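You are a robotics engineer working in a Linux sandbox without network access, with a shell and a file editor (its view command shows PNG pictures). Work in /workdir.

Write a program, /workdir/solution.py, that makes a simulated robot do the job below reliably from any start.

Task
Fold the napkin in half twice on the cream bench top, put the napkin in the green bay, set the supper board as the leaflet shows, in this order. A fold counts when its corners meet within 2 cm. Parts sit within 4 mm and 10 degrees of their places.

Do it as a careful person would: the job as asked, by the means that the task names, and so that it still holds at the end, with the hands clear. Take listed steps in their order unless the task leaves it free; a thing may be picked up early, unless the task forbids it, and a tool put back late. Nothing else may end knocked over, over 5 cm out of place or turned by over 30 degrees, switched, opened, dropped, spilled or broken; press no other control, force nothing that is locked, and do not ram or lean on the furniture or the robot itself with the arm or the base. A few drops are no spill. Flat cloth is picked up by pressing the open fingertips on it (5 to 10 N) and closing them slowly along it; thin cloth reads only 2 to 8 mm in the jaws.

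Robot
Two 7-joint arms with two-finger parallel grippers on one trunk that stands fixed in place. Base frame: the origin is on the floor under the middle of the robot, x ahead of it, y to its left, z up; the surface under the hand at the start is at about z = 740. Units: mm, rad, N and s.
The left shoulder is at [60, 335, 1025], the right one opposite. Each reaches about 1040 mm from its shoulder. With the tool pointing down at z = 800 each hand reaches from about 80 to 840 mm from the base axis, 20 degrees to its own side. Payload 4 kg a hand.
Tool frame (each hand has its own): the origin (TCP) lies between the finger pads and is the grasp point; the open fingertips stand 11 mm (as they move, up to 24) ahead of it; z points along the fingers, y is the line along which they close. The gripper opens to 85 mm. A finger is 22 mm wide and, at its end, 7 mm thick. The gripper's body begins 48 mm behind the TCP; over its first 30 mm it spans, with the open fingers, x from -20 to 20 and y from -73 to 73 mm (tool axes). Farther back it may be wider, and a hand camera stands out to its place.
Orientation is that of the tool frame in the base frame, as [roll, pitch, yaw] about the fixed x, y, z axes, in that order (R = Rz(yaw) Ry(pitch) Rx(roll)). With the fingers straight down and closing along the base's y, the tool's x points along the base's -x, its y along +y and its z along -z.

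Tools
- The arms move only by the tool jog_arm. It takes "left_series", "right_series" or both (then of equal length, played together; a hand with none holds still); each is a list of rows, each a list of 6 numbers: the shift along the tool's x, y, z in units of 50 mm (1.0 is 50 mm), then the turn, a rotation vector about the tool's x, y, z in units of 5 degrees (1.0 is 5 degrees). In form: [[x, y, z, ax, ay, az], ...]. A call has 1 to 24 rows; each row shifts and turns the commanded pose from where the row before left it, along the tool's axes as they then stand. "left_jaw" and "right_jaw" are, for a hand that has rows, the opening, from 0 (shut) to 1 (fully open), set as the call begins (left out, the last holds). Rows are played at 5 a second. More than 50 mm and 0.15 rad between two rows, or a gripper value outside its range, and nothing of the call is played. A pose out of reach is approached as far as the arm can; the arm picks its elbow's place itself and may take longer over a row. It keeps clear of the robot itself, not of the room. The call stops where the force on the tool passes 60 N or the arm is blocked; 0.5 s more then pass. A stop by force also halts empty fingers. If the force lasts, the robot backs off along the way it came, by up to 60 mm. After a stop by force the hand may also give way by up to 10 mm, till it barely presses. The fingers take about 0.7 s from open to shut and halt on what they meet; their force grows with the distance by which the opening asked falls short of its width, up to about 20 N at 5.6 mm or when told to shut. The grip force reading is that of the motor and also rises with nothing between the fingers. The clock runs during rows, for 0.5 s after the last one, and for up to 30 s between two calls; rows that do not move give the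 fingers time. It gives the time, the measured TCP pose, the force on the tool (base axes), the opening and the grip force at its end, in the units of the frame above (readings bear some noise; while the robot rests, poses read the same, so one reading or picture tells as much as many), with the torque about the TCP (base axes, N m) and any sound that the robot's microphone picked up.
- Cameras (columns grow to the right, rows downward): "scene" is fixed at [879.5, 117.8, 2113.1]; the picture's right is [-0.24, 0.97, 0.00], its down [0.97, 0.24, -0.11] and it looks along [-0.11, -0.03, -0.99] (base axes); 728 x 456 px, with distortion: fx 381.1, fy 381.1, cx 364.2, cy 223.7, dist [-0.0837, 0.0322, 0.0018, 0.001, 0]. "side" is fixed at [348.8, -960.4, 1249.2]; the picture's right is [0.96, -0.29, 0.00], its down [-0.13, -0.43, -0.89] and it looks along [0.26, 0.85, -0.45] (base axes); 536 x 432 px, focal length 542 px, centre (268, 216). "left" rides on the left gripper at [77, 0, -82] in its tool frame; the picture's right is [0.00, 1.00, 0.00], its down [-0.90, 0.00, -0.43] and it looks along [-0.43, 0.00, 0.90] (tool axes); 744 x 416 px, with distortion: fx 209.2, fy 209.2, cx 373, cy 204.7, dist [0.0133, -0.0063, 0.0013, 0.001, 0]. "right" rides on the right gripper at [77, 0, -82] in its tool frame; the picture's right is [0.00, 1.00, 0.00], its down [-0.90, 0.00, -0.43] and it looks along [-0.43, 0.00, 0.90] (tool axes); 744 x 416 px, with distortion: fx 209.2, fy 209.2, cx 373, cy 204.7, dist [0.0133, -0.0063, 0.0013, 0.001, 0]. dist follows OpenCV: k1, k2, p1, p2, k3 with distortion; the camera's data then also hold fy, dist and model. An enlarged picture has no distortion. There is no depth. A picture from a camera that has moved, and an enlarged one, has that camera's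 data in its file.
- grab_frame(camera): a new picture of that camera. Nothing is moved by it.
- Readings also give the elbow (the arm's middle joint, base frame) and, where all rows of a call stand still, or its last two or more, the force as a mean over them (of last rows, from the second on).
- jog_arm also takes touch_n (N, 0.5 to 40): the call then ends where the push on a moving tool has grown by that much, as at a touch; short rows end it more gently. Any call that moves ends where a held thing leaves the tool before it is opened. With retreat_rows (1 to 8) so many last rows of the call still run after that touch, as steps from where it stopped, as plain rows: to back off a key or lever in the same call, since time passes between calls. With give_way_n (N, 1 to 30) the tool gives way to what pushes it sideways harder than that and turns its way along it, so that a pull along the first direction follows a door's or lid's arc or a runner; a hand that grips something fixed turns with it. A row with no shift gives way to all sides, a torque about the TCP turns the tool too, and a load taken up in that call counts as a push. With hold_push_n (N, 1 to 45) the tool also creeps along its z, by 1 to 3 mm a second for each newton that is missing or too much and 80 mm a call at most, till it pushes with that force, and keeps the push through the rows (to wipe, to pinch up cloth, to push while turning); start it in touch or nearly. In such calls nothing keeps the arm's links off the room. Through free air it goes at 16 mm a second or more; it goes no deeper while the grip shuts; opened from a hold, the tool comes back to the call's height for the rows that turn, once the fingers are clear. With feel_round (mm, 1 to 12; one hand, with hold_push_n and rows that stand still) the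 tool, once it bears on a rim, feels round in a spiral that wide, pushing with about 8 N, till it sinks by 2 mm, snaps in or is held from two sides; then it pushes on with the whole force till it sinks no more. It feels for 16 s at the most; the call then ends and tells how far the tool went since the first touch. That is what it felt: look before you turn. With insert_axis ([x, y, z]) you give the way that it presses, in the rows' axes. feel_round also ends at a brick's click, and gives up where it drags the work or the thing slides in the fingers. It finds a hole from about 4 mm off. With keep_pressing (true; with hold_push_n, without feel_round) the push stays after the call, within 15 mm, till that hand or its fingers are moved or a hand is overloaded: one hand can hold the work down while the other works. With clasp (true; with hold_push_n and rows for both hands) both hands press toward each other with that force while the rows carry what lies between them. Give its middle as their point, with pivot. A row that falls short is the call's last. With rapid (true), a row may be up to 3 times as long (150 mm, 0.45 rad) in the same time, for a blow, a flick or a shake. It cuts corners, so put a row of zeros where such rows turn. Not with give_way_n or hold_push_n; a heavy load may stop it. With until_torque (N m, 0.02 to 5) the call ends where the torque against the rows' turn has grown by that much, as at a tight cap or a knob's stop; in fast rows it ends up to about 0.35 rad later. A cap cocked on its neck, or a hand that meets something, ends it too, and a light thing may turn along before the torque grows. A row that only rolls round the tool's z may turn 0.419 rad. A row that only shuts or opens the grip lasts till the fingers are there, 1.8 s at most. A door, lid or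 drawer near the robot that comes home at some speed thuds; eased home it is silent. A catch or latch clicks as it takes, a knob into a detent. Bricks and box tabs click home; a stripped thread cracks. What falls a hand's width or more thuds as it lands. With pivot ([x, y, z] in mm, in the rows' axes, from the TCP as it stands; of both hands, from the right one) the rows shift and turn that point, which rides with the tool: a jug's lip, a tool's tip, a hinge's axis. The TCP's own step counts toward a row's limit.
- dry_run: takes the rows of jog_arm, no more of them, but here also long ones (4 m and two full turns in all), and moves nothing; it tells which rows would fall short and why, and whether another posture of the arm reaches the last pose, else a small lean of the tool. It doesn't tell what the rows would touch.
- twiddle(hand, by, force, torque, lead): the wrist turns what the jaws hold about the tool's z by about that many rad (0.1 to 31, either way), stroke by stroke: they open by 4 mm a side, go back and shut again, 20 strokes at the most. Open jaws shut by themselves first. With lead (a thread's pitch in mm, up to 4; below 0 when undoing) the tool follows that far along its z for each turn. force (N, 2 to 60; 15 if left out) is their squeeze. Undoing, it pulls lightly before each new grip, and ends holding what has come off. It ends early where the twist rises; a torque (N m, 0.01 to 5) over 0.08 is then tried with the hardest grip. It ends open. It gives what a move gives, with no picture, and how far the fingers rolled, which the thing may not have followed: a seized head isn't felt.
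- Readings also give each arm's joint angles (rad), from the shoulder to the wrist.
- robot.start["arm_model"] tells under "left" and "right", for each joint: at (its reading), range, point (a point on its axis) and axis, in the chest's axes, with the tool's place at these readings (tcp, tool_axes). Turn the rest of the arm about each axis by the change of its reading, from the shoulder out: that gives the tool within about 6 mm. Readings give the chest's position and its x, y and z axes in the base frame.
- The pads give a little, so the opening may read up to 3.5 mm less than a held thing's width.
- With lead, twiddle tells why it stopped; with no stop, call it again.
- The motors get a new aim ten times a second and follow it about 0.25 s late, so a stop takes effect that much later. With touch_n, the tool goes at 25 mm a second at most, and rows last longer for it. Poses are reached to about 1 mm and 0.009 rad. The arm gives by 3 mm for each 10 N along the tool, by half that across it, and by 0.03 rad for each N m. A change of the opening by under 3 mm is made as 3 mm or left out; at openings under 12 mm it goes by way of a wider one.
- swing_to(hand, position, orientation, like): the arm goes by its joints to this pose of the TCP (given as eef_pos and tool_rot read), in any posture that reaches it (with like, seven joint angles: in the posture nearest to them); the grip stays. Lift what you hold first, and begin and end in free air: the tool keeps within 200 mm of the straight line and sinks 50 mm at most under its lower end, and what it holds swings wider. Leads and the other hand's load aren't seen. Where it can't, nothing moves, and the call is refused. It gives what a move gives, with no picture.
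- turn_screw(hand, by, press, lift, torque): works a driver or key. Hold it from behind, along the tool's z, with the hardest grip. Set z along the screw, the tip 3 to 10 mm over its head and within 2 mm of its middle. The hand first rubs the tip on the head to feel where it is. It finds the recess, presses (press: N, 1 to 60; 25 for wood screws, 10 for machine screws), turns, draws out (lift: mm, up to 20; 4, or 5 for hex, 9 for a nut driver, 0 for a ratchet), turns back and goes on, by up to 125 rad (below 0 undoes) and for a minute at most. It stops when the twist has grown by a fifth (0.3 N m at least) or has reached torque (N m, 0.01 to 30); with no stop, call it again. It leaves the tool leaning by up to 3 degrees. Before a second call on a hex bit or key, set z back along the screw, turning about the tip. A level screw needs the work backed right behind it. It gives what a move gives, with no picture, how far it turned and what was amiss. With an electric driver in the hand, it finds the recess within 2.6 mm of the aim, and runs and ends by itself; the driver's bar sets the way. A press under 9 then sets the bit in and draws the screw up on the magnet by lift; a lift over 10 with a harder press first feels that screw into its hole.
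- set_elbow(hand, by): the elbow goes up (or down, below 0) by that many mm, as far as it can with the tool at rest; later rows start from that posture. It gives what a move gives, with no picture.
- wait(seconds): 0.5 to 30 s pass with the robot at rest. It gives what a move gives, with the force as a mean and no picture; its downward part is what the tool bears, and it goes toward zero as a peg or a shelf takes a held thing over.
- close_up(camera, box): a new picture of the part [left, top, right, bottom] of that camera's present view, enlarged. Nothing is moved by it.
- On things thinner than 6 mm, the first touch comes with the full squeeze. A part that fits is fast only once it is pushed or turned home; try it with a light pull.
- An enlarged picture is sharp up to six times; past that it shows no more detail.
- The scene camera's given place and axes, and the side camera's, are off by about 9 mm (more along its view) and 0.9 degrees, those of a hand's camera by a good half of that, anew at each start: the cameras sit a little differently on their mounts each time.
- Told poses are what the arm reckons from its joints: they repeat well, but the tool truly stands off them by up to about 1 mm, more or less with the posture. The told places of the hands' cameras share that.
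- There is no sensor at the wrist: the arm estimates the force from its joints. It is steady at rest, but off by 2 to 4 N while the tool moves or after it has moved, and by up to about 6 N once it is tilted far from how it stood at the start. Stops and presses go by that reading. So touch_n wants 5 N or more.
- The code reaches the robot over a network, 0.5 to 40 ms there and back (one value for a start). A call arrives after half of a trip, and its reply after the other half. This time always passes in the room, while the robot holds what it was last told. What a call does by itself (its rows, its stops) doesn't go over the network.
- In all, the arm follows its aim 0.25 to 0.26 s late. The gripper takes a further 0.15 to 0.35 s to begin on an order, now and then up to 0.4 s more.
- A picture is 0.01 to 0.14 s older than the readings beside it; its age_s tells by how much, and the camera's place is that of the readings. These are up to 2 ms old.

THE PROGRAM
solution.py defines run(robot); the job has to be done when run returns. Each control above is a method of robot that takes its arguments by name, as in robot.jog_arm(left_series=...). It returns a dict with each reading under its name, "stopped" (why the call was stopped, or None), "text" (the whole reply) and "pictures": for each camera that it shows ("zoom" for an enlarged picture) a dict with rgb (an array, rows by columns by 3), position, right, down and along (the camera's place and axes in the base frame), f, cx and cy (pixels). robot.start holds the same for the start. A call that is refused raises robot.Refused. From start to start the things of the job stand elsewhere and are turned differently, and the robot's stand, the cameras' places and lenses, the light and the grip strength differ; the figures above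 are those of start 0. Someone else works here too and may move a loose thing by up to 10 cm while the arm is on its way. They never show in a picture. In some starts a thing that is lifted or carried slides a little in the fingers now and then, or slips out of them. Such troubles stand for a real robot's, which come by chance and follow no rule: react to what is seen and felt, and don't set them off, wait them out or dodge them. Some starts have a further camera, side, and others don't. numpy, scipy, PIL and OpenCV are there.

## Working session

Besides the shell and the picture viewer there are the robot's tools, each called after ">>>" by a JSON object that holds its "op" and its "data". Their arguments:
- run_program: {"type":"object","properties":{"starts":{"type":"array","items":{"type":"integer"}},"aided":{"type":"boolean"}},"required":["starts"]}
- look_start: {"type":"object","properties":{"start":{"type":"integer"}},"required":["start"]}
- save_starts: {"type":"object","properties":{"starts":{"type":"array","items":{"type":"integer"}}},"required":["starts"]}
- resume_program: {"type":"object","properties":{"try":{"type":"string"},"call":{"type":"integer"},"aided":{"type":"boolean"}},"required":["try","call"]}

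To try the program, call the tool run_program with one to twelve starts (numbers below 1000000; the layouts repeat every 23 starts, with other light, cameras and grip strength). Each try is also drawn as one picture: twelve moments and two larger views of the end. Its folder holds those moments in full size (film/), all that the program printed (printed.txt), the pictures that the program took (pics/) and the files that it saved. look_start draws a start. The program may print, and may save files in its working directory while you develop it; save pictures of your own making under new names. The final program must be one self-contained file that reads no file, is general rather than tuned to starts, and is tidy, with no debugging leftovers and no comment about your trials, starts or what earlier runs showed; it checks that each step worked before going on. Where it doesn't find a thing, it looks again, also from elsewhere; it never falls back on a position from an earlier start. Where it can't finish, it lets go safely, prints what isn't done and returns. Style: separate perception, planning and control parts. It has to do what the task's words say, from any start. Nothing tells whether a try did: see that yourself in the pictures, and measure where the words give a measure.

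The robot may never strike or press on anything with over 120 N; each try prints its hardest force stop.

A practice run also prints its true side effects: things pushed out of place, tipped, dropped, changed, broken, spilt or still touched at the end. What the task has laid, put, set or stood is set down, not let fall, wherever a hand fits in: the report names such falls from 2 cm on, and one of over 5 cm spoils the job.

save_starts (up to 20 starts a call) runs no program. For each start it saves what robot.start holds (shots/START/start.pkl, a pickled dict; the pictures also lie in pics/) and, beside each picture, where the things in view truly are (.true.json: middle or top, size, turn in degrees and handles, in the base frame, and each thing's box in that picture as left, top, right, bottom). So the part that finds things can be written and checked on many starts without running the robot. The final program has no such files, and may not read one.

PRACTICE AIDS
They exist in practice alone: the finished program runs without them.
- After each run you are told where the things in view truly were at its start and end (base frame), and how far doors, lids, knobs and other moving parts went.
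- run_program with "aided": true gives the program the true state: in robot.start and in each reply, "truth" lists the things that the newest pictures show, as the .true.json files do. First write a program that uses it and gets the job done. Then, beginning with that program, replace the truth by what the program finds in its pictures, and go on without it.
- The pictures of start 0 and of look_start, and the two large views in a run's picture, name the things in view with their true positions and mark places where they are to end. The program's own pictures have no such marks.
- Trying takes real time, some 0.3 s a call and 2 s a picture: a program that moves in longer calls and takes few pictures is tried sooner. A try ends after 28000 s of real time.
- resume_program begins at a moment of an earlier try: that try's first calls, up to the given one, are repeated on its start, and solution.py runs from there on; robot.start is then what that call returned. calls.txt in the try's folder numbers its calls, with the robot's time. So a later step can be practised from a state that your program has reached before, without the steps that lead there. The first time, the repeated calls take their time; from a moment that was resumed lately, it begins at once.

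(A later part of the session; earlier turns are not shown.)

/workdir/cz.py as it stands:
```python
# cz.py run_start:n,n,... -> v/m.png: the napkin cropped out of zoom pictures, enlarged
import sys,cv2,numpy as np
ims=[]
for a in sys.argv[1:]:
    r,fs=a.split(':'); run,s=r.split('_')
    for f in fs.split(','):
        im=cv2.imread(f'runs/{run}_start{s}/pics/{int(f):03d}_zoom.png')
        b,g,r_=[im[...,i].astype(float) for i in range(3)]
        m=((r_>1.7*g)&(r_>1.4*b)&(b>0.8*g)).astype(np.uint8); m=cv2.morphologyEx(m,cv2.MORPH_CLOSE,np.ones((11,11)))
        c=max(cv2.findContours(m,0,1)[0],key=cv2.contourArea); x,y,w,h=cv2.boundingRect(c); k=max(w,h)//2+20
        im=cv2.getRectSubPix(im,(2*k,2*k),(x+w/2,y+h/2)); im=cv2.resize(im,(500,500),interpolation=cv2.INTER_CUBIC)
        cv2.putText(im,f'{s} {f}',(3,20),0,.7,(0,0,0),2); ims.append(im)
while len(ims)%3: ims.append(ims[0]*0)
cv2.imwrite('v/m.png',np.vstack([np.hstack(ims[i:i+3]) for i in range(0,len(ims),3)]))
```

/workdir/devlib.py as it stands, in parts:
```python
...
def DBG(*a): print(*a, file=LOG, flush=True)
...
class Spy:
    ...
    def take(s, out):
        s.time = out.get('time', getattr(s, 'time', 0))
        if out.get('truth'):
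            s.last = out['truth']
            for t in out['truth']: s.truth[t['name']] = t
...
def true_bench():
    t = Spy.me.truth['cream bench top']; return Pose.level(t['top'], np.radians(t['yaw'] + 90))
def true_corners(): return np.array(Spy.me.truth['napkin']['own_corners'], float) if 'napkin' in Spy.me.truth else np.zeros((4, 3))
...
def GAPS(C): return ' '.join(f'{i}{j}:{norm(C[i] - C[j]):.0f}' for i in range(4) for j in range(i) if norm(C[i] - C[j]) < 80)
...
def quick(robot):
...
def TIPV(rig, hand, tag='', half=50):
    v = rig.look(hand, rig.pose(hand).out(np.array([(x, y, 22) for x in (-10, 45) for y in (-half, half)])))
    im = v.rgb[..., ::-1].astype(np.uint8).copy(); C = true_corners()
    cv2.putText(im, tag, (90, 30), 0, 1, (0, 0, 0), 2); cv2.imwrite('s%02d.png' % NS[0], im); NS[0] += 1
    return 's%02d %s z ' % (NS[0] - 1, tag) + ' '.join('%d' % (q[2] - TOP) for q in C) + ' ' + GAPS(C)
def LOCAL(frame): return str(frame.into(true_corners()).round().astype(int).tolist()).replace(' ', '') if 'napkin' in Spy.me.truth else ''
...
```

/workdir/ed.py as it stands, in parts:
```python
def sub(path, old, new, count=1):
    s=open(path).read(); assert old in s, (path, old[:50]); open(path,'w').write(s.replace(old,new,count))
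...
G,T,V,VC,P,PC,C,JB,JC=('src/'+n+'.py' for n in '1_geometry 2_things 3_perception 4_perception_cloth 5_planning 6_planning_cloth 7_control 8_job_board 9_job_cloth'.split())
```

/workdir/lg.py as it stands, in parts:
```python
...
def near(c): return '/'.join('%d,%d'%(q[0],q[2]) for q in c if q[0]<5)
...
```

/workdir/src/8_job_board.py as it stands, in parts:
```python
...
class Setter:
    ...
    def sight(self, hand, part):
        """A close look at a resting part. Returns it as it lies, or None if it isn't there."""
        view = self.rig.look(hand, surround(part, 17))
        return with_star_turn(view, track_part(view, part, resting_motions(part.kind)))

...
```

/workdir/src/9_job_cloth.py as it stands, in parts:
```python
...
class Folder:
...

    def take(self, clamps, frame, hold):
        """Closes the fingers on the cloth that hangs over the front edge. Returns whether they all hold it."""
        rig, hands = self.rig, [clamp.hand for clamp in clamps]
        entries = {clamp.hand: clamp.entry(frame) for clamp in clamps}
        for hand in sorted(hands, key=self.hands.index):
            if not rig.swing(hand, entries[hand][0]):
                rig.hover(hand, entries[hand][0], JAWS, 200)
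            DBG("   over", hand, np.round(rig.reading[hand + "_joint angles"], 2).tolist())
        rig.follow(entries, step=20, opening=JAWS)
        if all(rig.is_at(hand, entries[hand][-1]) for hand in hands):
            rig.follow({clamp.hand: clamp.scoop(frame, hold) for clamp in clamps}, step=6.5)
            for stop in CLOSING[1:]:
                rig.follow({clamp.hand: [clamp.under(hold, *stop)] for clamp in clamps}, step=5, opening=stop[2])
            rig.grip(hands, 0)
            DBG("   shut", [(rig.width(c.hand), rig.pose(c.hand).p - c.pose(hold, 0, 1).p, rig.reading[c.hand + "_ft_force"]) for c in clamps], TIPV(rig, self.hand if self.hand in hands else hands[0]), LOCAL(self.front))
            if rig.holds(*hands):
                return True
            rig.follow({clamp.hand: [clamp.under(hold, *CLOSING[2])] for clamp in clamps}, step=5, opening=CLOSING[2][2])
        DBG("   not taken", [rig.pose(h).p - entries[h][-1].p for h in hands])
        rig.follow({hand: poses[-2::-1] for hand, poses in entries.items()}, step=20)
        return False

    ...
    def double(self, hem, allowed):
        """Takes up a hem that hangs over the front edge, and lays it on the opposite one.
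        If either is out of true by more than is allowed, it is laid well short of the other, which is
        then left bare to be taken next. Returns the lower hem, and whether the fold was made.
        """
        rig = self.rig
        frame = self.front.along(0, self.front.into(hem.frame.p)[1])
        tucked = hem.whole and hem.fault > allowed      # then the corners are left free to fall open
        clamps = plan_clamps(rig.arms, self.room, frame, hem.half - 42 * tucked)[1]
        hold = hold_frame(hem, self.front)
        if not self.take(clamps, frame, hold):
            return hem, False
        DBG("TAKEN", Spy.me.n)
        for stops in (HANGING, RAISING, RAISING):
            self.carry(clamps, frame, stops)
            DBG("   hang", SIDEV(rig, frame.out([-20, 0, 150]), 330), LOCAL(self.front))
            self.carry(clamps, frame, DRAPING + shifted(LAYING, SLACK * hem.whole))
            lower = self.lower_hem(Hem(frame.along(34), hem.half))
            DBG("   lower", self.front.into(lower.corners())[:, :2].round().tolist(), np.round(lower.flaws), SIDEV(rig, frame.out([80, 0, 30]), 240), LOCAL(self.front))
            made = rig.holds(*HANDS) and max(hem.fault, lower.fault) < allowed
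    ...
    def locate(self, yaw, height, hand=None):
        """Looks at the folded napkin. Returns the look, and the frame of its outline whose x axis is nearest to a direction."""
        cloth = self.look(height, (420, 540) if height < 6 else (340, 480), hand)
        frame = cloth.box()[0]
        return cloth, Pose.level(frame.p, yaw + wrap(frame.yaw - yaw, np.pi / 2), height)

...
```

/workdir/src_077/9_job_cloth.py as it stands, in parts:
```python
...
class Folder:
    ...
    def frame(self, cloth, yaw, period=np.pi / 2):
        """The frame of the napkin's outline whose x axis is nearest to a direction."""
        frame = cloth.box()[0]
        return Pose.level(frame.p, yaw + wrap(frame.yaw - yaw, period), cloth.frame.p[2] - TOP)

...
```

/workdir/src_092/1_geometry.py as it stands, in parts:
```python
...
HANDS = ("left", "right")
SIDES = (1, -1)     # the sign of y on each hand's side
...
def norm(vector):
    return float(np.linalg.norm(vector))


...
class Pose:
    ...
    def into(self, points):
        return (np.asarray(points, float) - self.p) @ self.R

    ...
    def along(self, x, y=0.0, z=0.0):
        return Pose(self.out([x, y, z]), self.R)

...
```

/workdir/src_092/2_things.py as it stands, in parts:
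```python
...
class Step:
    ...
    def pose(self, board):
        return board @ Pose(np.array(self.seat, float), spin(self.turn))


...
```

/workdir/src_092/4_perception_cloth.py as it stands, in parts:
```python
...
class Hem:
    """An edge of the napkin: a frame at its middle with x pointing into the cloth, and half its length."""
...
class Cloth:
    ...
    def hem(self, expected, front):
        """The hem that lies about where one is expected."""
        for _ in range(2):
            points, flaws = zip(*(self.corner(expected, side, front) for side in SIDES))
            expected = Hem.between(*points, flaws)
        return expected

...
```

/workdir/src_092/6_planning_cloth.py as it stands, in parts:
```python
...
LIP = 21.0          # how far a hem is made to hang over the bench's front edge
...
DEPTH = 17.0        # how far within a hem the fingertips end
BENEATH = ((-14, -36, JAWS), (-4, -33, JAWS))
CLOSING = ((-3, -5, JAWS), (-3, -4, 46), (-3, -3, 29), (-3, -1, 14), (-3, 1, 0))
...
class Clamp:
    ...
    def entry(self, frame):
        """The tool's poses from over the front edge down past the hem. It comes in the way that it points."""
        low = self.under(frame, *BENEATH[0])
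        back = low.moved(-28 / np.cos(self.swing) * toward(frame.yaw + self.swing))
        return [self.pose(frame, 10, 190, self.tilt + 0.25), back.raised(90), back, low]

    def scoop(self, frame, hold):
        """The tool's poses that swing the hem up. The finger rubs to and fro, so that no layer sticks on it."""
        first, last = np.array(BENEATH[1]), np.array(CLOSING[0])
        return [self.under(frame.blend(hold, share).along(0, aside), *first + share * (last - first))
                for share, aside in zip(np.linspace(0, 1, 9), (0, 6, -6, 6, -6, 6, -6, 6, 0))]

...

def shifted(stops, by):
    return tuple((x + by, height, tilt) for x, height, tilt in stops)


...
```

View /workdir/v/m.png

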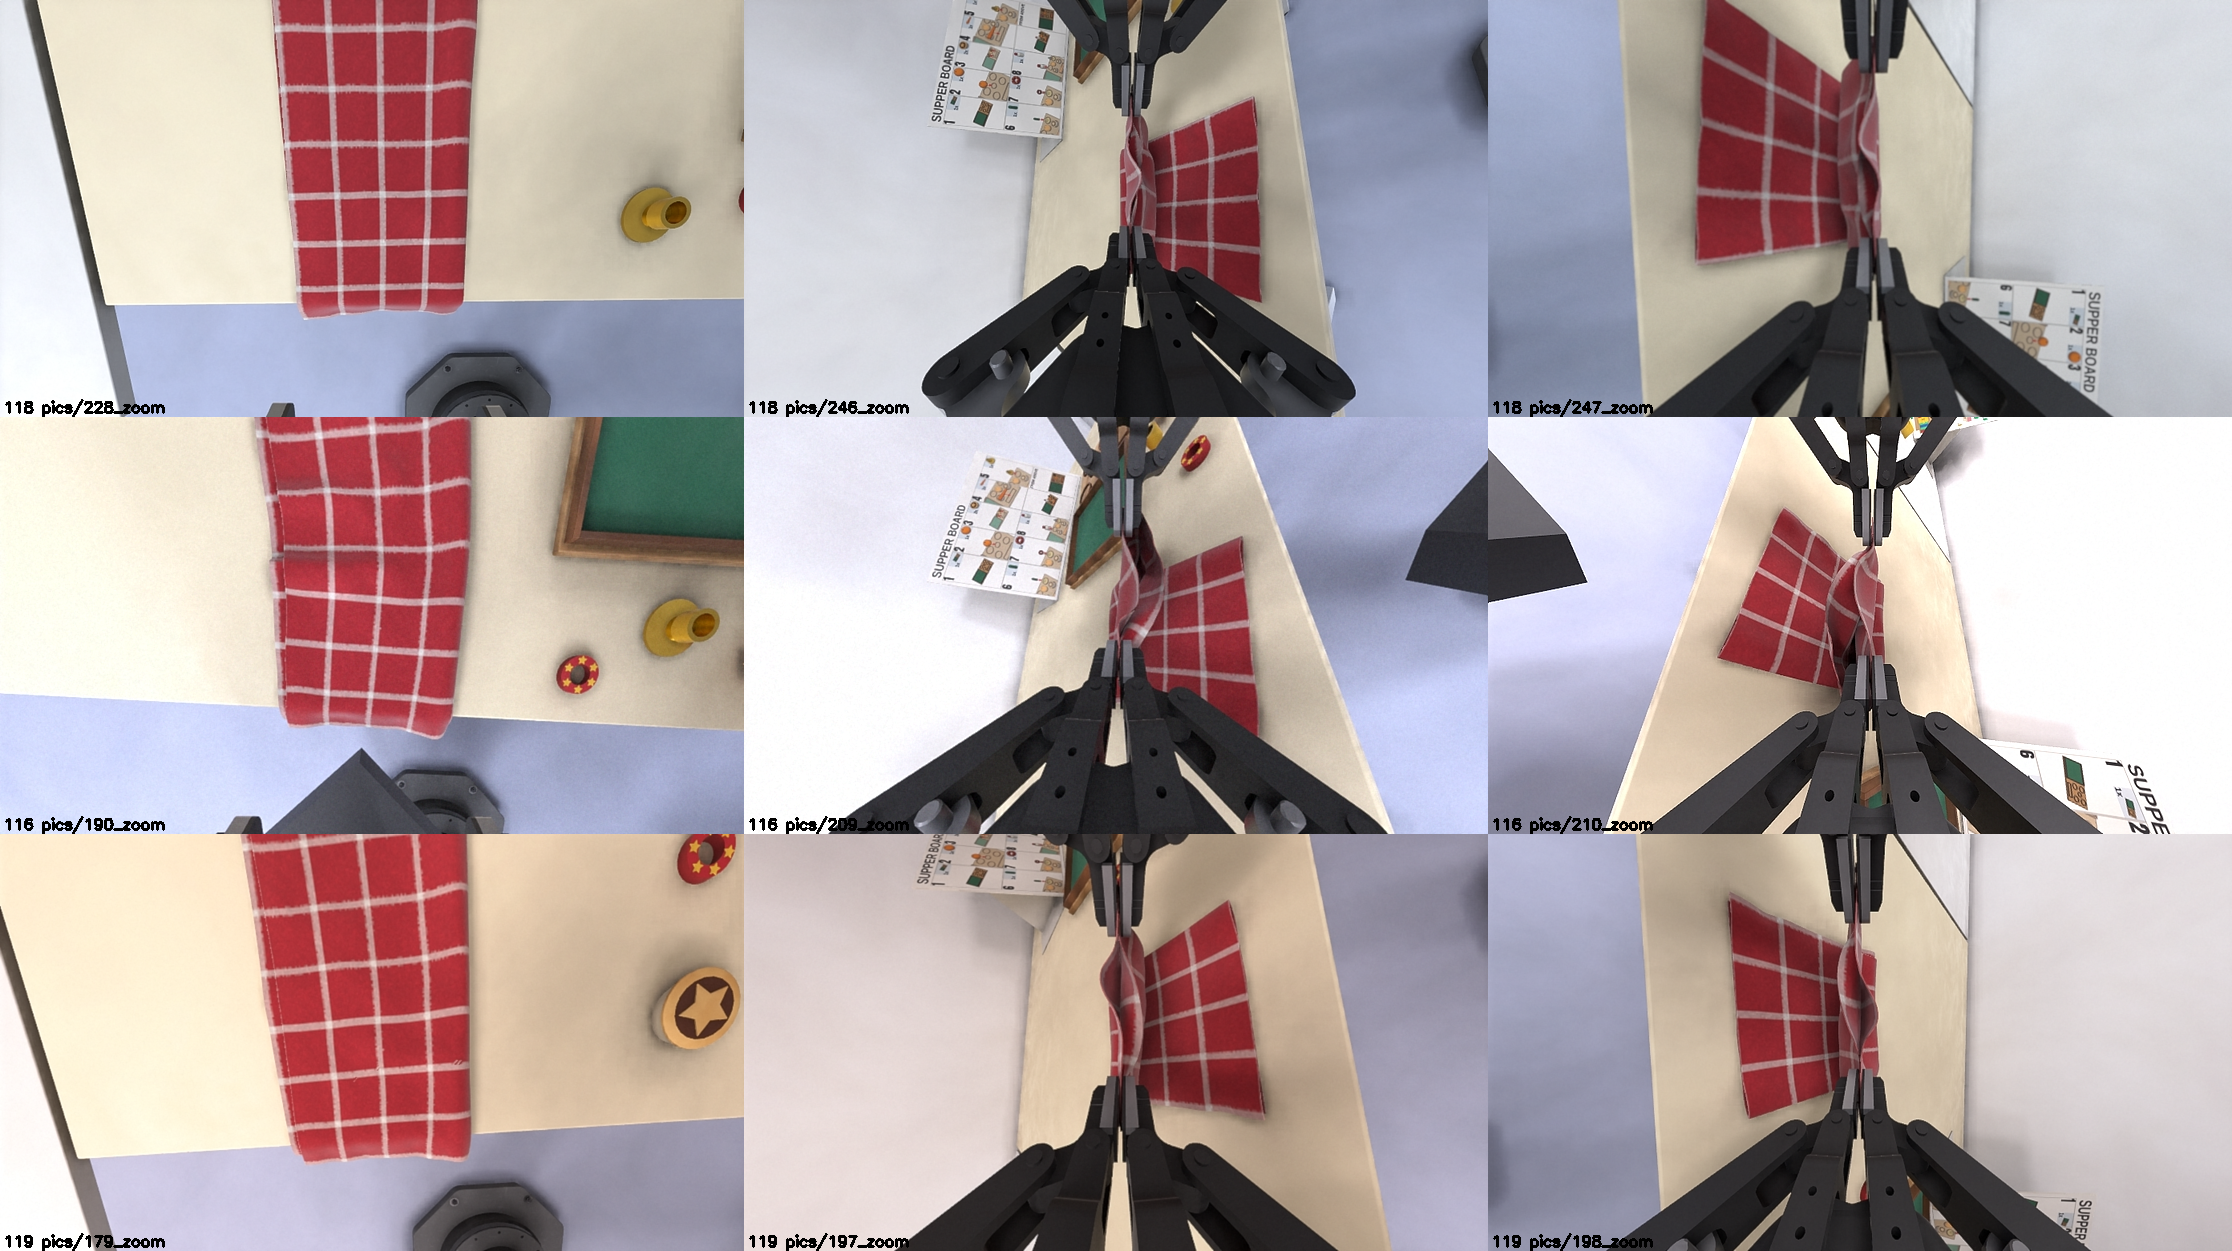

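```bash
cd /workdir && cat > st.py <<'EOF'
import sys,re,glob,json
import numpy as np
def C(l):
    m=re.findall(r'\[\[-?\d+,-?\d+,-?\d+\].*\]\]',l); return np.array(json.loads(m[-1])) if m else None
def mx(c): return int(max(np.linalg.norm(a-b) for a in c for b in c))
for run in sys.argv[1:]:
  for d in sorted(glob.glob(f'runs/{run}_start*'),key=lambda d:int(d.split('start')[1])):
    try: L=open(d+'/log.txt').read().split('\n')
    except OSError: continue
    stage=1; hem=None; f1=None; nh=0
    for l in L:
        w=l.split()
        if not w: continue
        c=C(l)
        if w[0]=='FOLD1' and c is not None: f1=c
        if w[0]=='TURNED': stage=2; tn=w[1]; nh=0
        if w[0]=='hem' and c is not None: hem=c; nh+=1
        if w[0]=='shut' and c is not None: shut=c; W=re.findall(r'\((\d+\.\d), array',l)
        if w[0]=='FOLD2' and c is not None:
            i=[k for k in range(4) if hem[k,0]<20]
            i.sort(key=lambda k:shut[k,2])
            print(d[5:],'TU',tn,nh,'f1',(f1[i[0]]-f1[i[1]]).tolist(),'hem',hem[i].tolist(),'shut',shut[i].tolist(),W,'F2',mx(c))
EOF
python3 st.py 089 091 092 093
```

```text
089_start0 TU 118 1 f1 [0, -1, -1] hem [[-19, 109, -18], [-20, 108, -18]] shut [[-24, 108, 5], [-29, 105, 7]] ['2.3', '2.1'] F2 9
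089_start5 TU 141 1 f1 [-8, -3, -1] hem [[-14, 24, -8], [-16, 32, -10]] shut [[-20, 27, 6], [-23, 36, 7]] ['2.3', '2.0'] F2 8
089_start11 TU 136 2 f1 [-1, -1, -1] hem [[-21, 180, -18], [-23, 180, -14]] shut [[-29, 178, 6], [-29, 178, 7]] ['2.0', '2.0'] F2 9
089_start18 TU 151 1 f1 [-3, -2, -3] hem [[-15, 125, -20], [-21, 122, -14]] shut [[-7, 120, 1], [-28, 120, 11]] ['2.8', '2.0'] F2 16
089_start20 TU 131 1 f1 [-1, -4, -1] hem [[-19, -53, -21], [-21, -53, -15]] shut [[-33, -60, 11], [-33, -60, 14]] ['5.9', '2.1'] F2 12
091_start1 TU 166 2 f1 [-9, 2, -7] hem [[-13, 9, -17], [-20, 0, -10]] shut [[-9, 2, 0], [-27, -5, 13]] ['2.8', '3.9'] F2 15
091_start2 TU 133 2 f1 [-2, 1, -1] hem [[-24, 167, -16], [-23, 168, -14]] shut [[-31, 164, 7], [-29, 165, 7]] ['2.3', '1.9'] F2 9
091_start3 TU 189 2 f1 [2, -5, -3] hem [[-19, 154, -25], [-25, 155, -15]] shut [[-31, 149, 5], [-32, 152, 6]] ['2.0', '2.0'] F2 7
091_start4 TU 138 1 f1 [-4, -1, -10] hem [[-4, 126, -20], [-20, 122, -16]] shut [[-2, 126, -2], [-28, 123, 5]] ['2.1', '2.1'] F2 25
091_start5 TU 129 2 f1 [-10, -7, -10] hem [[-18, 27, -12], [-25, 39, -7]] shut [[-22, 25, 6], [-27, 40, 7]] ['2.0', '2.0'] F2 21
091_start6 TU 119 1 f1 [-5, 2, 0] hem [[-20, 124, -3], [-20, 120, -3]] shut [[-22, 122, 6], [-22, 118, 7]] ['1.9', '1.9'] F2 11
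091_start7 TU 122 1 f1 [-1, -1, -1] hem [[-23, 195, -15], [-23, 196, -12]] shut [[-29, 193, 10], [-28, 194, 10]] ['2.0', '2.0'] F2 5
091_start8 TU 117 1 f1 [-5, 1, -8] hem [[-8, 78, -17], [-21, 75, -10]] shut [[-19, 78, 5], [-26, 72, 7]] ['1.9', '2.7'] F2 10
091_start13 TU 156 1 f1 [-5, 0, -1] hem [[-19, 220, -14], [-18, 215, -12]] shut [[-25, 218, 6], [-24, 215, 7]] ['1.9', '1.9'] F2 9
091_start18 TU 149 1 f1 [-3, 1, -4] hem [[-17, 146, -16], [-22, 144, -11]] shut [[-26, 145, 8], [-27, 143, 9]] ['2.0', '2.0'] F2 3
091_start19 TU 232 1 f1 [-7, -2, -1] hem [[-18, -58, -12], [-23, -51, -9]] shut [[-24, -58, 4], [-27, -51, 5]] ['2.1', '2.1'] F2 11
091_start20 TU 158 1 f1 [-5, -1, -1] hem [[-19, -48, -4], [-19, -53, -2]] shut [[-19, -49, 12], [-20, -54, 13]] ['2.1', '2.1'] F2 17
092_start46 TU 115 1 f1 [-1, 0, -1] hem [[-16, 98, -19], [-18, 98, -18]] shut [[-26, 93, 5], [-29, 94, 6]] ['2.0', '2.0'] F2 9
092_start47 TU 144 2 f1 [1, 0, -3] hem [[-18, 5, -15], [-20, 5, -11]] shut [[-27, -1, 10], [-27, 0, 11]] ['2.1', '2.1'] F2 15
092_start51 TU 124 1 f1 [-6, -2, 0] hem [[-14, 46, -16], [-15, 52, -16]] shut [[-23, 47, 6], [-25, 53, 7]] ['1.9', '1.9'] F2 6
092_start55 TU 152 2 f1 [-1, -1, -6] hem [[-17, 110, -18], [-21, 110, -8]] shut [[-33, 96, 9], [-29, 99, 9]] ['2.0', '2.0'] F2 15
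092_start56 TU 128 1 f1 [0, 3, -6] hem [[-12, 193, -20], [-21, 194, -16]] shut [[-21, 193, 2], [-29, 193, 5]] ['2.0', '2.0'] F2 15
092_start57 TU 137 1 f1 [0, -2, -1] hem [[-24, 187, -5], [-23, 187, -3]] shut [[-25, 187, 7], [-23, 187, 7]] ['2.4', '1.9'] F2 8
092_start58 TU 151 2 f1 [0, -2, -1] hem [[-19, 158, -19], [-24, 158, -12]] shut [[-27, 156, 6], [-28, 158, 7]] ['2.0', '2.0'] F2 5
092_start60 TU 127 1 f1 [-4, 1, 0] hem [[-19, 219, -17], [-21, 216, -13]] shut [[-27, 218, 7], [-26, 216, 7]] ['1.9', '1.9'] F2 7
092_start61 TU 121 2 f1 [-2, 1, -1] hem [[-19, 133, -13], [-20, 131, -13]] shut [[-25, 131, 4], [-27, 128, 5]] ['1.9', '1.9'] F2 7
092_start62 TU 132 1 f1 [-3, 2, -6] hem [[-16, 142, -18], [-23, 140, -12]] shut [[-27, 141, 6], [-26, 140, 7]] ['2.0', '2.0'] F2 5
092_start65 TU 156 1 f1 [-7, -3, -1] hem [[-18, -34, -13], [-20, -29, -12]] shut [[-23, -35, 4], [-25, -28, 5]] ['2.3', '2.1'] F2 7
092_start66 TU 126 1 f1 [-3, -2, 0] hem [[-20, 27, -3], [-19, 24, -2]] shut [[-22, 22, 13], [-21, 19, 13]] ['2.5', '2.8'] F2 15
093_start47 TU 143 2 f1 [-7, 3, -2] hem [[-14, 9, -13], [-20, 1, -9]] shut [[-20, 6, 11], [-22, -2, 13]] ['2.1', '2.9'] F2 12
093_start56 TU 136 1 f1 [-1, 3, -5] hem [[-16, 175, -11], [-22, 174, -6]] shut [[-22, 174, 6], [-24, 174, 7]] ['2.0', '2.0'] F2 7
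093_start71 TU 149 1 f1 [-1, -1, -1] hem [[-22, 211, -15], [-22, 211, -14]] shut [[-27, 211, 6], [-27, 210, 7]] ['2.1', '2.8'] F2 5
093_start72 TU 197 1 f1 [-1, 4, 0] hem [[-20, 184, -9], [-20, 183, -16]] shut [[-23, 185, 6], [-27, 183, 7]] ['2.0', '2.0'] F2 8
093_start73 TU 138 1 f1 [-6, -1, -8] hem [[-4, 98, -19], [-19, 92, -13]] shut [[0, 95, -1], [-24, 92, 6]] ['2.0', '2.0'] F2 19
093_start75 TU 143 1 f1 [2, -2, -1] hem [[-21, 180, -12], [-20, 183, -11]] shut [[-26, 179, 6], [-25, 181, 7]] ['2.3', '1.9'] F2 7
093_start76 TU 127 1 f1 [1, 0, -1] hem [[-25, 186, -8], [-24, 189, -7]] shut [[-25, 186, 10], [-25, 189, 10]] ['2.4', '2.0'] F2 9
093_start77 TU 130 1 f1 [-2, -4, -8] hem [[-8, 72, -18], [-20, 71, -11]] shut [[-8, 69, 2], [-26, 69, 8]] ['2.4', '1.9'] F2 19
093_start82 TU 173 1 f1 [-4, 1, 0] hem [[-18, 205, -9], [-19, 203, -9]] shut [[-21, 204, 5], [-22, 203, 6]] ['2.1', '2.1'] F2 9
093_start84 TU 127 1 f1 [-1, -2, -1] hem [[-20, 129, -7], [-18, 128, -5]] shut [[-24, 126, 6], [-23, 125, 7]] ['2.1', '2.1'] F2 7
093_start86 TU 168 1 f1 [0, 1, -1] hem [[-20, 157, -13], [-22, 157, -12]] shut [[-25, 155, 6], [-27, 155, 7]] ['1.9', '2.4'] F2 10
093_start89 TU 146 1 f1 [-2, -2, -4] hem [[-22, -41, 1], [-20, -44, 10]] shut [[-22, -45, 12], [-24, -48, 13]] ['3.1', '2.1'] F2 9
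```

```bash
cd /workdir && cat src/7_control.py; cat mk.sh; cat ed.py; ls
```

```text
# ======================================================================================
# Control
# ======================================================================================

STILL = [[0.0] * 6]
TOUCH = 5.0
TWISTED = (0.9, 1.7, 0.9, 1.7, 1.7, 1.7, 1.7)   # how far each joint may be from the plain posture


class Rig:
    """The robot's arms and cameras."""

    def __init__(self, robot):
        self.robot = robot
        self.reading = start = robot.start
        self.arms = {hand: Arm(start["arm_model"][hand], np.array(start["chest position"])) for hand in HANDS}
        self.mounts = {camera: np.zeros(6) for camera in start["pictures"]}
        self.tints = {camera: np.zeros(2) for camera in start["pictures"]}
        self.lenses = {camera: View(picture, np.zeros(6), (0, 0)) for camera, picture in start["pictures"].items()}
        self.cameras = {hand: self.pose(hand).inverse() @ self.lenses[hand].told for hand in HANDS}

    def pose(self, hand):
        return Pose(np.array(self.reading[hand + "_eef_pos"], float),
                    Rotation.from_euler("xyz", self.reading[hand + "_tool_rot"]).as_matrix())

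    def width(self, hand):
        return self.reading[hand + "_width"]

    def holds(self, *hands):
        """Whether there is cloth between the shut fingers of all these hands."""
        return all(self.width(hand) > 0.6 for hand in hands)

    def look(self, camera, points=None):
        """An enlarged view that holds these points, or the whole view."""
        lens = self.lenses[camera]
        size = np.array(lens.rgb.shape[1::-1])
        low, high = np.zeros(2), size
        if points is not None:
            if camera in HANDS:
                lens.told = self.pose(camera) @ self.cameras[camera]
            lens.remount(self.mounts[camera])
            pixels = np.clip(lens.project(np.reshape(points, (-1, 3))), 0, size)
            half = size / 2 * np.clip(np.max(np.ptp(pixels, axis=0) / size), 1 / 6, 1)
            middle = np.clip((pixels.min(0) + pixels.max(0)) / 2, half, size - half)
            low, high = middle - half, middle + half
        return self.enlarge(camera, (*low, *high))

    def enlarge(self, camera, box):
        reply = self.robot.close_up(camera=camera, box=[int(round(value)) for value in box])
        return View(reply["pictures"]["zoom"], self.mounts[camera], self.tints[camera])

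    def play(self, rows, opening=None, **options):
        """Plays the rows of each hand. Returns why they were stopped, or None."""
        for first in range(0, len(next(iter(rows.values()))), 24):
            series = {hand + "_series": rows[hand][first:first + 24] for hand in rows}
            if opening is not None:
                series.update({hand + "_jaw": float(np.clip(opening / OPENING, 0, 1)) for hand in rows})
            self.reading = self.robot.jog_arm(**series, **options)
            if self.reading["stopped"]:
                break
        return self.reading["stopped"]

    def rows(self, ways, step, turn):
        """The rows that take the hands through their lists of poses, in step with each other."""
        now = {hand: self.pose(hand) for hand in ways}
        rows = {hand: [] for hand in ways}
        for goals in zip(*ways.values()):
            legs = {hand: (goal.p - now[hand].p, rotvec(now[hand].R.T @ goal.R)) for hand, goal in zip(ways, goals)}
            count = int(np.ceil(max(max(norm(shift) / step, norm(twist) / turn) for shift, twist in legs.values()) - 1e-4))
            for hand, (shift, twist) in legs.items():
                for index in range(count):
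                    axes = now[hand].R @ rot(twist * index / count)
                    rows[hand].append((np.r_[shift @ axes / 50, twist / np.radians(5)] / count).tolist())
            now = dict(zip(ways, goals))
        return {hand: rows[hand] or STILL for hand in rows}

    def follow(self, ways, step=45.0, turn=0.145, opening=None, **options):
        return self.play(self.rows(ways, step, turn), opening, **options)

    def could_follow(self, hand, poses):
        """Whether a hand would get through these poses from where it stands. Nothing moves."""
        rows = self.rows({hand: poses[::-1 - len(poses) // 24][::-1]}, 1000, np.pi)[hand]
        reply = self.robot.dry_run(**{hand + "_series": rows})
        DBG("   dry", reply["text"][:150]) if "every row" not in reply["text"] else None
        return hand + " hand would fall short" not in reply

    def move(self, hand, *poses, **options):
        return self.follow({hand: poses}, **options)

    def way(self, hand, goal, start=None):
        return self.arms[hand].way(start or self.pose(hand), goal, self.reading[hand + "_joint angles"][6])

    def travel(self, hand, goal, clear=140.0, **options):
        """Goes to a pose by way of at least this height over the bench."""
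        start, arm = self.pose(hand), self.arms[hand]
        if norm(flat(goal.p - start.p)) < 25 and norm(rotvec(start.R.T @ goal.R)) < 0.2:
            return self.move(hand, goal, **options)
        ends = [pose.raised(max(0.0, TOP + clear - pose.p[2])) for pose in (start, goal)]
        stop = self.move(hand, ends[0], *self.way(hand, ends[1], ends[0]), goal, **options)
        if stop or (arm.reaches(goal) and norm(self.pose(hand).p - goal.p) > 15):
            self.move(hand, self.pose(hand).raised(30))
            stop = self.move(hand, *self.way(hand, ends[1]), goal)
        return stop

    def settle(self, hand, goal, **options):
        """Goes to a pose nearby and corrects till the tool is there."""
        for _ in range(3):
            self.move(hand, goal, **options)
            if norm(self.pose(hand).p - goal.p) < 0.3:
                break

    def pause(self, hands, rows=1, opening=None, **options):
        return self.play({hand: STILL * rows for hand in hands}, opening, **options)

    def grip(self, hands, opening, **options):
        """Sends the fingers to an opening and waits till they have come to rest."""
        self.pause(hands, 4, opening, **options)
        for _ in range(8):
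            before = [self.width(hand) for hand in hands]
            self.pause(hands, 2, **options)
            if np.allclose([self.width(hand) for hand in hands], before, atol=0.35):
                break

    def touch(self, hand, goal, slack, step=3.0):
        """Goes toward a pose till the tool meets something.

        The force reading can feign a touch, so one that comes more than `slack` early must repeat.
        """
        for _ in range(4):
            before = self.pose(hand).p
            stopped = self.move(hand, goal, step=step, touch_n=TOUCH)
            here = self.pose(hand).p
            if not stopped or norm(here - goal.p) < slack or norm(here - before) < 0.8:
                break

    def downward(self, *hands):
        """Straight down, in the axes of these hands' tools as nearly as may be."""
        return unit(sum(-UP @ self.pose(hand).R for hand in hands)).tolist()

    def swing(self, hand, goal):
        """Goes to a pose in free air by the joints, into the arm's plainest posture. Returns whether that could be done."""
        with suppress(self.robot.Refused):
            self.reading = self.robot.swing_to(hand=hand, position=goal.p.tolist(), like=self.arms[hand].posture(goal),
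                                               orientation=Rotation.from_matrix(goal.R).as_euler("xyz").tolist())
        return self.is_at(hand, goal)

    def rest(self, *hands):
        """Takes hands out of the way, and out of any twisted posture."""
        for hand in hands:
            arm = self.arms[hand]
            goal = arm.rest_pose()
            if norm(self.pose(hand).p - goal.p) > 20:
                self.travel(hand, goal, clear=250)
                angles = np.array(self.reading[hand + "_joint angles"])
                if angles[5] < 0:
                    self.swing(hand, arm.rest_pose(1.3))
                if angles[5] < 0 or np.any(np.abs(angles - arm.posture(goal)) > TWISTED):
                    self.swing(hand, goal)
                    DBG("   twisted", hand, angles.round(2).tolist(), np.round(self.reading[hand + "_joint angles"], 2).tolist())

    def stand_down(self):
        """Sets down whatever the hands hold, and takes them out of the way."""
        for hand in HANDS:
            if self.holds(hand) and self.reading[hand + "_grasp_force"] > 2:
                pose = self.pose(hand)
                self.touch(hand, Pose(above(pose.p, 15), pose.R), 0, step=5)
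                self.grip([hand], self.width(hand) + 2 * SPARE)
                self.move(hand, self.pose(hand).raised(120), step=20)
        self.rest(*HANDS)

    def view_from_above(self, hand, point, distance, half, turn=0.0, lean=0.44):
        """Takes the hand's camera over a point and returns a view of the square round it."""
        pose = self.arms[hand].vantage(self.cameras[hand], point, distance, turn, lean)
        self.travel(hand, pose)
        self.pause([hand])
        return self.look(hand, point + lathe(((half, 0),), 8))

    def view_past_fingers(self, hand, point, distance):
        """Takes the hand's camera over a point and returns the part of its view that the fingers leave free."""
        self.travel(hand, self.arms[hand].vantage(self.cameras[hand], point, distance, lean=0.15, aim=0.3))
        self.pause([hand])
        lens = self.lenses[hand]
        bottom = lens.centre[1] + 0.16 * lens.f
        half = bottom / 2 * lens.rgb.shape[1] / lens.rgb.shape[0]
        return self.enlarge(hand, (lens.centre[0] - half, 0, lens.centre[0] + half, bottom))

    def hover(self, hand, goal, opening, clear=140.0, onward=()):
        """Brings a hand to a pose in free air, in another posture of the arm if it falls short there or on its way onward."""
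        self.travel(hand, goal, clear, opening=opening)
        if not self.is_at(hand, goal) or (onward and not self.could_follow(hand, onward)):
            DBG("  short", hand, self.pose(hand).p - goal.p, np.round(self.reading[hand + "_joint angles"], 2).tolist())
            self.swing(hand, goal.raised(60))
            self.move(hand, goal)
        if not self.is_at(hand, goal):
            raise Failure("the napkin is out of reach")

    def is_at(self, hand, goal):
        pose = self.pose(hand)
        return norm(pose.p - goal.p) < 8 and norm(rotvec(pose.R.T @ goal.R)) < 0.15

    def press(self, ways, opening, push):
        """Brings each hand's fingertips down on cloth, to about its way's first pose. Returns the options that keep up the push."""
        poses = {hand: way[0] for hand, way in ways.items()}
        for hand, pose in poses.items():
            self.hover(hand, pose.raised(60), opening, onward=ways[hand])
        self.follow({hand: [pose.raised(20)] for hand, pose in poses.items()}, step=20)
        bias = np.mean([self.reading[hand + "_ft_force"][2] for hand in poses])
        for hand, pose in poses.items():
            self.touch(hand, pose.raised(-10), 20)
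        hold = dict(hold_push_n=float(np.clip(push + bias / 2, 2, 35)), insert_axis=self.downward(*poses))
        self.pause(poses, 2 + int(push / 5), **hold)
        DBG("   press", bias, [(self.pose(h).p - p.p, self.reading[h + "_ft_force"], round(np.degrees(np.arccos(min(1, -p.R[2, 2]))))) for h, p in poses.items()])
        return hold

    def stroke(self, ways, opening, push):
        """Presses on cloth at each hand's first pose, slides it along through the others and lifts off."""
        hold = self.press(ways, opening, push)
        self.follow({hand: [pose.raised(self.pose(hand).p[2] - poses[0].p[2]) for pose in poses[1:]]
                     for hand, poses in ways.items()}, step=12, turn=0.1, **hold)
        self.follow({hand: [self.pose(hand).raised(70)] for hand in ways})

    def drag(self, hand, way, opening, push, step):
        """Pinches the cloth at a way's first pose and takes it through the others. Returns whether the pinch caught it."""
        hold = self.press({hand: way}, opening, push)
        self.pause([hand], 2, 0, **hold)
        for _ in range(4):
            before = self.width(hand)
            self.pause([hand], 2, **hold)
            if abs(self.width(hand) - before) < 0.35:
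                break
        self.move(hand, self.pose(hand).raised(5 + 0.3 * push), step=6)
        caught = self.holds(hand)
        DBG("  pinch", [(hand, self.width(hand), self.reading[hand + "_grasp_force"])])
        if caught:
            self.move(hand, *way[1:], step=step, turn=0.12)
        return caught

    def unpinch(self, hand, opening, push=3.0):
        """Sets a hand's pleat down and smooths it out as the fingers open."""
        if abs(self.pose(hand).R[2, 1]) < 0.08:
            self.touch(hand, self.pose(hand).raised(-35), 30)
            self.pause([hand], 3, opening, hold_push_n=push, insert_axis=self.downward(hand))
        else:
            self.move(hand, self.pose(hand).raised(-10))
            self.pause([hand], 3, 22)
        self.move(hand, self.pose(hand).raised(70), step=20)


cat src/[1-9]*.py devlib.py "$@" > solution.py; python3 -m py_compile solution.py
def sub(path, old, new, count=1):
    s=open(path).read(); assert old in s, (path, old[:50]); open(path,'w').write(s.replace(old,new,count))
def cut(path, a, b, new):
    s=open(path).read(); i=s.index(a); j=s.index(b,i) if b else len(s); open(path,'w').write(s[:i]+new+s[j:])
G,T,V,VC,P,PC,C,JB,JC=('src/'+n+'.py' for n in '1_geometry 2_things 3_perception 4_perception_cloth 5_planning 6_planning_cloth 7_control 8_job_board 9_job_cloth'.split())
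__pycache__
cal031.pkl
cal036.pkl
cl.sh
clothlib.py
cm.py
cz.py
dev.py
dev_board.py
dev_carrot.py
dev_cloth.py
dev_full.py
dev_load.py
devlib.py
e52.py
e55.py
e56.py
e57.py
e62.py
e63.py
e64.py
e67.py
e69.py
e70.py
e71.py
e72.py
e73.py
e74.py
e75.py
e76.py
e78.py
e80.py
e82.py
e83.py
e84.py
e85.py
e88.py
e90.py
ed.py
ex.py
exp.py
exp_fold2.py
facelib.py
final.py
geo.py
lg.py
lib0.py
log.txt
lx.sh
mk.sh
mont.py
om.py
p1.py
p2.py
p3.py
p4.py
p5.py
p6.py
pics
pk.py
runs
shots
sol_097.py
solution.py
src
src_073
src_077
src_079
src_082
src_085
src_086
src_088
src_091
src_092
st.py
start0
t1.py
t10.py
t11.py
t12.py
t13.py
t14.py
t15.py
t2.py
t20.py
t21.py
t22.py
t23.py
t24.py
t25.py
t26.py
t3.py
t30.py
t31.py
t32.py
t33.py
t34.py
t35.py
t36.py
t37.py
t38.py
t39.py
t4.py
t40.py
t5.py
t6.py
t7.py
t8.py
t9.py
tru.py
v
zm.py
```

```bash
cd /workdir && cp -r src src_097
for d in 098_start116 098_start118 098_start119 093_start73 093_start77 091_start4; do echo $d; paste <(grep -E "close_up|grab_frame" runs/$d/calls.txt | awk '{print $1"@"$2}') <(ls runs/$d/pics | grep png | grep -v "^000" | cut -c1-3) | awk '{printf "%s=%s ",$1,$2}' | cut -c1-620; echo; done; grep -h "^CAL" runs/093_start73/log.txt runs/093_start77/log.txt runs/091_start4/log.txt; grep -A3 TURNED runs/093_start73/log.txt | cut -c1-200; cat dev_cloth.py dev_load.py
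```

```text
098_start116
3@8.4=004 6@11.8=007 9@15.7=011 12@19.0=014 15@24.1=018 19@33.7=023 22@35.6=026 25@43.8=030 28@46.7=034 31@49.9=037 33@53.2=040 36@55.8=043 39@59.0=047 54@84.1=066 57@87.7=069 73@120.2=089 83@135.9=101 93@151.6=113 110@189.7=133 126@233.3=153 127@233.3=154 139@260.1=167 150@278.7=180 160@289.8=190 176@330.8=209 177@330.9=210 192@362.6=226 208@400.9=244 230@449.4=268 233@453.7=271 234@453.8=272 238@456.3=276 242@461.8=281 245@463.6=284 248@468.1=287 251@469.6=290 252@469.7=291 262@479.9=301 263@479.9=302 266@482.9=305 267@483.0=306 271@485.5=311 282@498.7=322 285@500.5=325 288@504.0=328 291@505.5=331 292@505.6=332

098_start118
5@13.4=007 8@18.6=011 11@20.9=014 14@24.2=018 17@29.1=022 21@39.1=027 24@41.0=030 27@48.1=034 30@53.0=038 33@56.1=041 35@58.7=044 38@64.0=048 41@67.1=051 57@98.6=072 73@131.2=092 89@160.9=112 105@203.9=132 106@203.9=133 112@216.8=140 113@216.9=141 119@229.8=148 120@229.9=149 134@279.5=166 149@307.2=182 165@348.7=201 166@348.7=202 179@392.1=217 190@410.8=228 206@451.8=246 207@451.8=247 221@492.6=262 237@535.1=280 261@596.7=306 264@599.4=309 265@599.5=310 269@602.0=314 273@607.4=318 276@609.1=321 279@614.0=325 282@615.8=328 283@615.8=329 293@626.0=339 294@626.0=340 297@629.4=343 298@629.5=344 302@632.0=348 312@644.

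098_start119
5@13.6=007 8@18.9=011 11@21.1=014 14@24.4=018 17@29.3=022 21@38.9=027 24@42.4=030 27@49.1=034 30@55.2=038 33@59.8=042 35@62.3=044 38@66.2=048 41@69.4=051 57@101.0=072 74@136.2=094 90@169.2=113 105@198.9=131 121@243.6=150 122@243.7=151 135@287.2=167 146@305.1=179 162@347.2=197 163@347.2=198 178@389.7=215 194@431.9=233 218@495.9=259 221@498.4=262 222@498.6=263 226@501.1=268 234@507.7=276 235@507.8=277 238@511.8=280 241@514.6=283 242@514.8=284 246@517.2=288 250@523.1=292 253@524.9=296 256@529.3=299 259@530.8=302 260@530.9=303 270@541.1=313 271@541.2=314 274@544.2=317 275@544.3=318 279@546.8=322 289@558.7=333 292@560

093_start73
5@13.6=007 8@17.2=010 11@20.7=014 14@23.9=017 17@28.8=021 21@37.1=026 24@39.0=029 27@45.5=033 30@51.5=037 33@54.5=040 35@57.0=043 38@61.5=046 41@64.4=050 57@94.4=071 67@110.1=083 82@139.2=102 97@166.2=120 108@195.4=134 111@200.5=137 115@208.2=142 116@208.2=143 117@208.2=144 130@250.0=160 141@267.6=172 152@295.7=185 155@300.6=188 159@307.9=193 160@307.9=194 161@307.9=195 176@348.9=212 192@388.7=230 203@413.5=242 207@423.2=246 211@430.8=251 219@451.1=259 222@453.8=263 223@453.9=264 227@456.2=268 235@462.6=276 236@462.7=277 239@464.8=280 240@464.9=281 244@467.3=285 248@473.1=289 251@475.5=292 254@479.1=296 257@480.5

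093_start77
5@13.5=007 8@19.3=011 11@21.6=014 14@25.0=018 17@29.9=022 21@38.9=027 24@41.0=030 26@46.8=033 29@52.3=037 32@56.1=040 34@59.5=043 37@63.6=046 40@66.8=050 64@110.6=081 74@127.3=093 90@157.8=113 101@187.6=126 104@193.8=130 108@202.4=134 109@202.5=135 110@202.5=136 122@235.1=151 133@254.0=163 144@283.4=176 147@288.5=179 151@295.7=184 152@295.8=185 153@295.9=186 166@337.4=201 182@376.5=219 193@401.6=231 197@410.6=236 201@418.2=240 209@438.6=249 212@441.4=252 213@441.6=253 217@444.1=257 221@449.7=261 224@451.5=264 227@456.4=268 230@458.0=271 231@458.1=272 241@468.2=282 242@468.3=283 245@471.9=286 246@471.9=287 250@474

091_start4
5@13.8=007 8@19.0=011 11@21.1=014 14@24.4=018 17@29.4=022 21@37.8=027 24@39.7=030 27@46.8=034 30@51.4=038 33@54.6=041 35@57.0=044 38@62.3=048 41@65.4=051 63@104.2=079 72@120.3=090 85@151.7=107 98@181.5=123 109@213.0=137 112@218.2=140 116@225.6=145 117@225.6=146 118@225.6=147 131@265.9=163 141@284.7=174 152@313.3=186 155@318.1=190 159@325.5=194 160@325.5=195 161@325.6=196 173@360.5=210 182@375.1=219 193@403.1=232 197@413.3=236 201@420.9=241 208@435.7=248 

CAL[(209.2, 476.8)] = {'scene': ([0.0, 0.0, 0.0, 0.0, 0.0, 0.0], [-0.002, 0.016]), 'right': ([-0.6726, 0.2305, -0.6297, 0.7385, -1.7683, 0.8328], [-0.02, 0.007]), 'left': ([-3.3556, 4.8825, -5.8331, -1.0675, -1.7808, 0.9805], [0.006, 0.029]), 'side': ([0.0, 0.0, 0.0, 0.0, 0.0, 0.0], [0.0, 0.0])}
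CAL[(209.2, 412.9)] = {'scene': ([0.0, 0.0, 0.0, 0.0, 0.0, 0.0], [0.053, 0.048]), 'right': ([-1.5059, -0.8936, 0.179, 0.1342, -0.576, 2.1608], [0.021, 0.031]), 'left': ([-1.5139, -4.363, -2.4228, 0.5184, -0.5311, -0.099], [0.028, 0.018]), 'side': ([0.0, 0.0, 0.0, 0.0, 0.0, 0.0], [0.0, 0.0])}
CAL[(209.2, 374.4)] = {'scene': ([0.0, 0.0, 0.0, 0.0, 0.0, 0.0], [0.004, 0.013]), 'right': ([-1.7, 3.4172, 4.03, 2.4898, 0.0198, 1.5271], [0.001, -0.001]), 'left': ([-2.8428, 6.4628, -0.8825, -1.1534, -2.1566, -0.2044], [0.007, 0.015]), 'side': ([0.0, 0.0, 0.0, 0.0, 0.0, 0.0], [0.0, 0.0])}
TURNED 138
o06 t267 n141 0.37 CUT box 151 235 | -359,401,-19 -374,396,-13 -65,401,2 -66,410,1 10:17 32:9
  hem [[-20.0, 95.0], [-20.0, -55.0]] [4. 6.] [[-4,98,-19],[-19,92,-13],[290,99,2],[289,108,1]]
   over right [0.73, 0.98, -0.86, 1.7, 2.13, 1.27, -0.79]
def run(robot):
    rig = Rig(Spy(robot)); LIMIT[0] = 560
    try:
        place = Workplace(rig)
        DBG('CAL[%r] = %r' % ((round(float(rig.lenses['left'].f), 1), round(float(rig.lenses['scene'].f), 1)), {c: (rig.mounts[c].round(4).tolist(), rig.tints[c].round(3).tolist()) for c in rig.mounts}))
        setter = Setter(place); setter.survey([step.kind for step in LEAFLET])
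        folder = Folder(place, setter.world())
        folder.fold_and_deliver(); DBG('DONE', Spy.me.n)
    except Failure as e:
        print(e); DBG(e)
import glob, json, pickle, cv2, numpy as np
src=''.join(open(f).read() for f in sorted(glob.glob('/workdir/src/[1-9]*.py')))
exec(compile(src,'all','exec'))
np.set_printoptions(precision=2,suppress=True,linewidth=200)
def pic(path):
    j=json.load(open(path.replace('.png','.json'))); j['rgb']=cv2.imread(path)[:,:,::-1].copy(); return j
def undist(p):
    if 'dist' not in p: return p
    K=np.array([[p['f'],0,p['cx']],[0,p.get('fy',p['f']),p['cy']],[0,0,1]]); q=dict(p); q['rgb']=cv2.undistort(p['rgb'],K,np.array(p['dist'],float)); q.pop('dist'); return q
```

```bash
cd /workdir && grep -h "^CAL" runs/093_start73/log.txt runs/093_start77/log.txt runs/091_start4/log.txt >> devlib.py && python3 - <<'EOF'
from ed import *
sub(PC,'''def shifted(stops, by):''','''def plan_scoops(clamps, frame, hold, aside):
    """Each hand's tool poses that swing the hem up, if the hands come in under it this far aside.

    A curled corner would buckle if it were lifted straight. So the finger that then stands within
    the hem rises there, and ploughs along the edge to its corner; the other one rises after that.
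    """
    if not aside:
        return {clamp.hand: clamp.scoop(frame, hold) for clamp in clamps}
    ways = {}
    for clamp in clamps:
        early, late = clamp.scoop(frame.along(0, aside), hold.along(0, aside)), clamp.scoop(frame, hold)
        ways[clamp.hand] = early + late[-1:] * len(late) if clamp.y * aside < 0 else early[:1] * len(early) + late
    return ways


def shifted(stops, by):''')
sub(PC,'''BENEATH = (''','''PLOUGH = 40.0       # how far the finger goes along under a hem of two layers, to its open corner
BENEATH = (''')
sub(JC,'''    def take(self, clamps, frame, hold):''','''    def take(self, clamps, frame, hold, aside=0.0):''')
sub(JC,'''clamp.entry(frame) for clamp in clamps}
        for hand in sorted''','''clamp.entry(frame.along(0, aside)) for clamp in clamps}
        for hand in sorted''')
sub(JC,'''rig.follow({clamp.hand: clamp.scoop(frame, hold) for clamp in clamps}, step=6.5)''','''rig.follow(plan_scoops(clamps, frame, hold, aside), step=6.5)''')
sub(JC,'''        if not self.take(clamps, frame, hold):
            return hem, False''','''        if not self.take(clamps, frame, hold, 0.0 if hem.whole else -self.side * PLOUGH):
            return hem, False''')
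EOF
cat > e99.py <<'EOF'
def run(robot):
    rig, f = quick(robot)
    f.side = SIDES[HANDS.index(f.hand)]
    E = true_bench().along(-350); C = E.into(true_corners()); near = C[C[:, 0] < 20]
    y = near[:, 1].mean() - f.side * 75
    f.front = E.along(0, y)
    hem = f.sight(Hem(f.front.along(-LIP), 75))
    follow = rig.follow
    def spy(ways, step=45.0, turn=0.145, opening=None, **o):
        if step == 6.5:
            n = len(ways[f.hand])
            for a, b in ((0, 1), (1, 5), (5, 9), (9, 10), (10, n)) if n > 9 else ((0, 1), (1, 5), (5, 9)):
                follow({h: w[a:b] for h, w in ways.items()}, step, turn, opening, **o)
                DBG('   scoop', b, TIPV(rig, f.hand, str(b), 60), LOCAL(f.front), [f.front.into(rig.pose(h).p).round() for h in ways])
            return
        return follow(ways, step, turn, opening, **o)
    rig.follow = spy
    lower, made = f.double(hem, 13)
    cloth, square = f.locate(f.front.yaw, 8)
    DBG('FOLD2', made, GAPS(true_corners()), LOCAL(f.front))
    print(open('log.txt').read())
EOF
sh mk.sh e99.py
```

```text
(no output)
```

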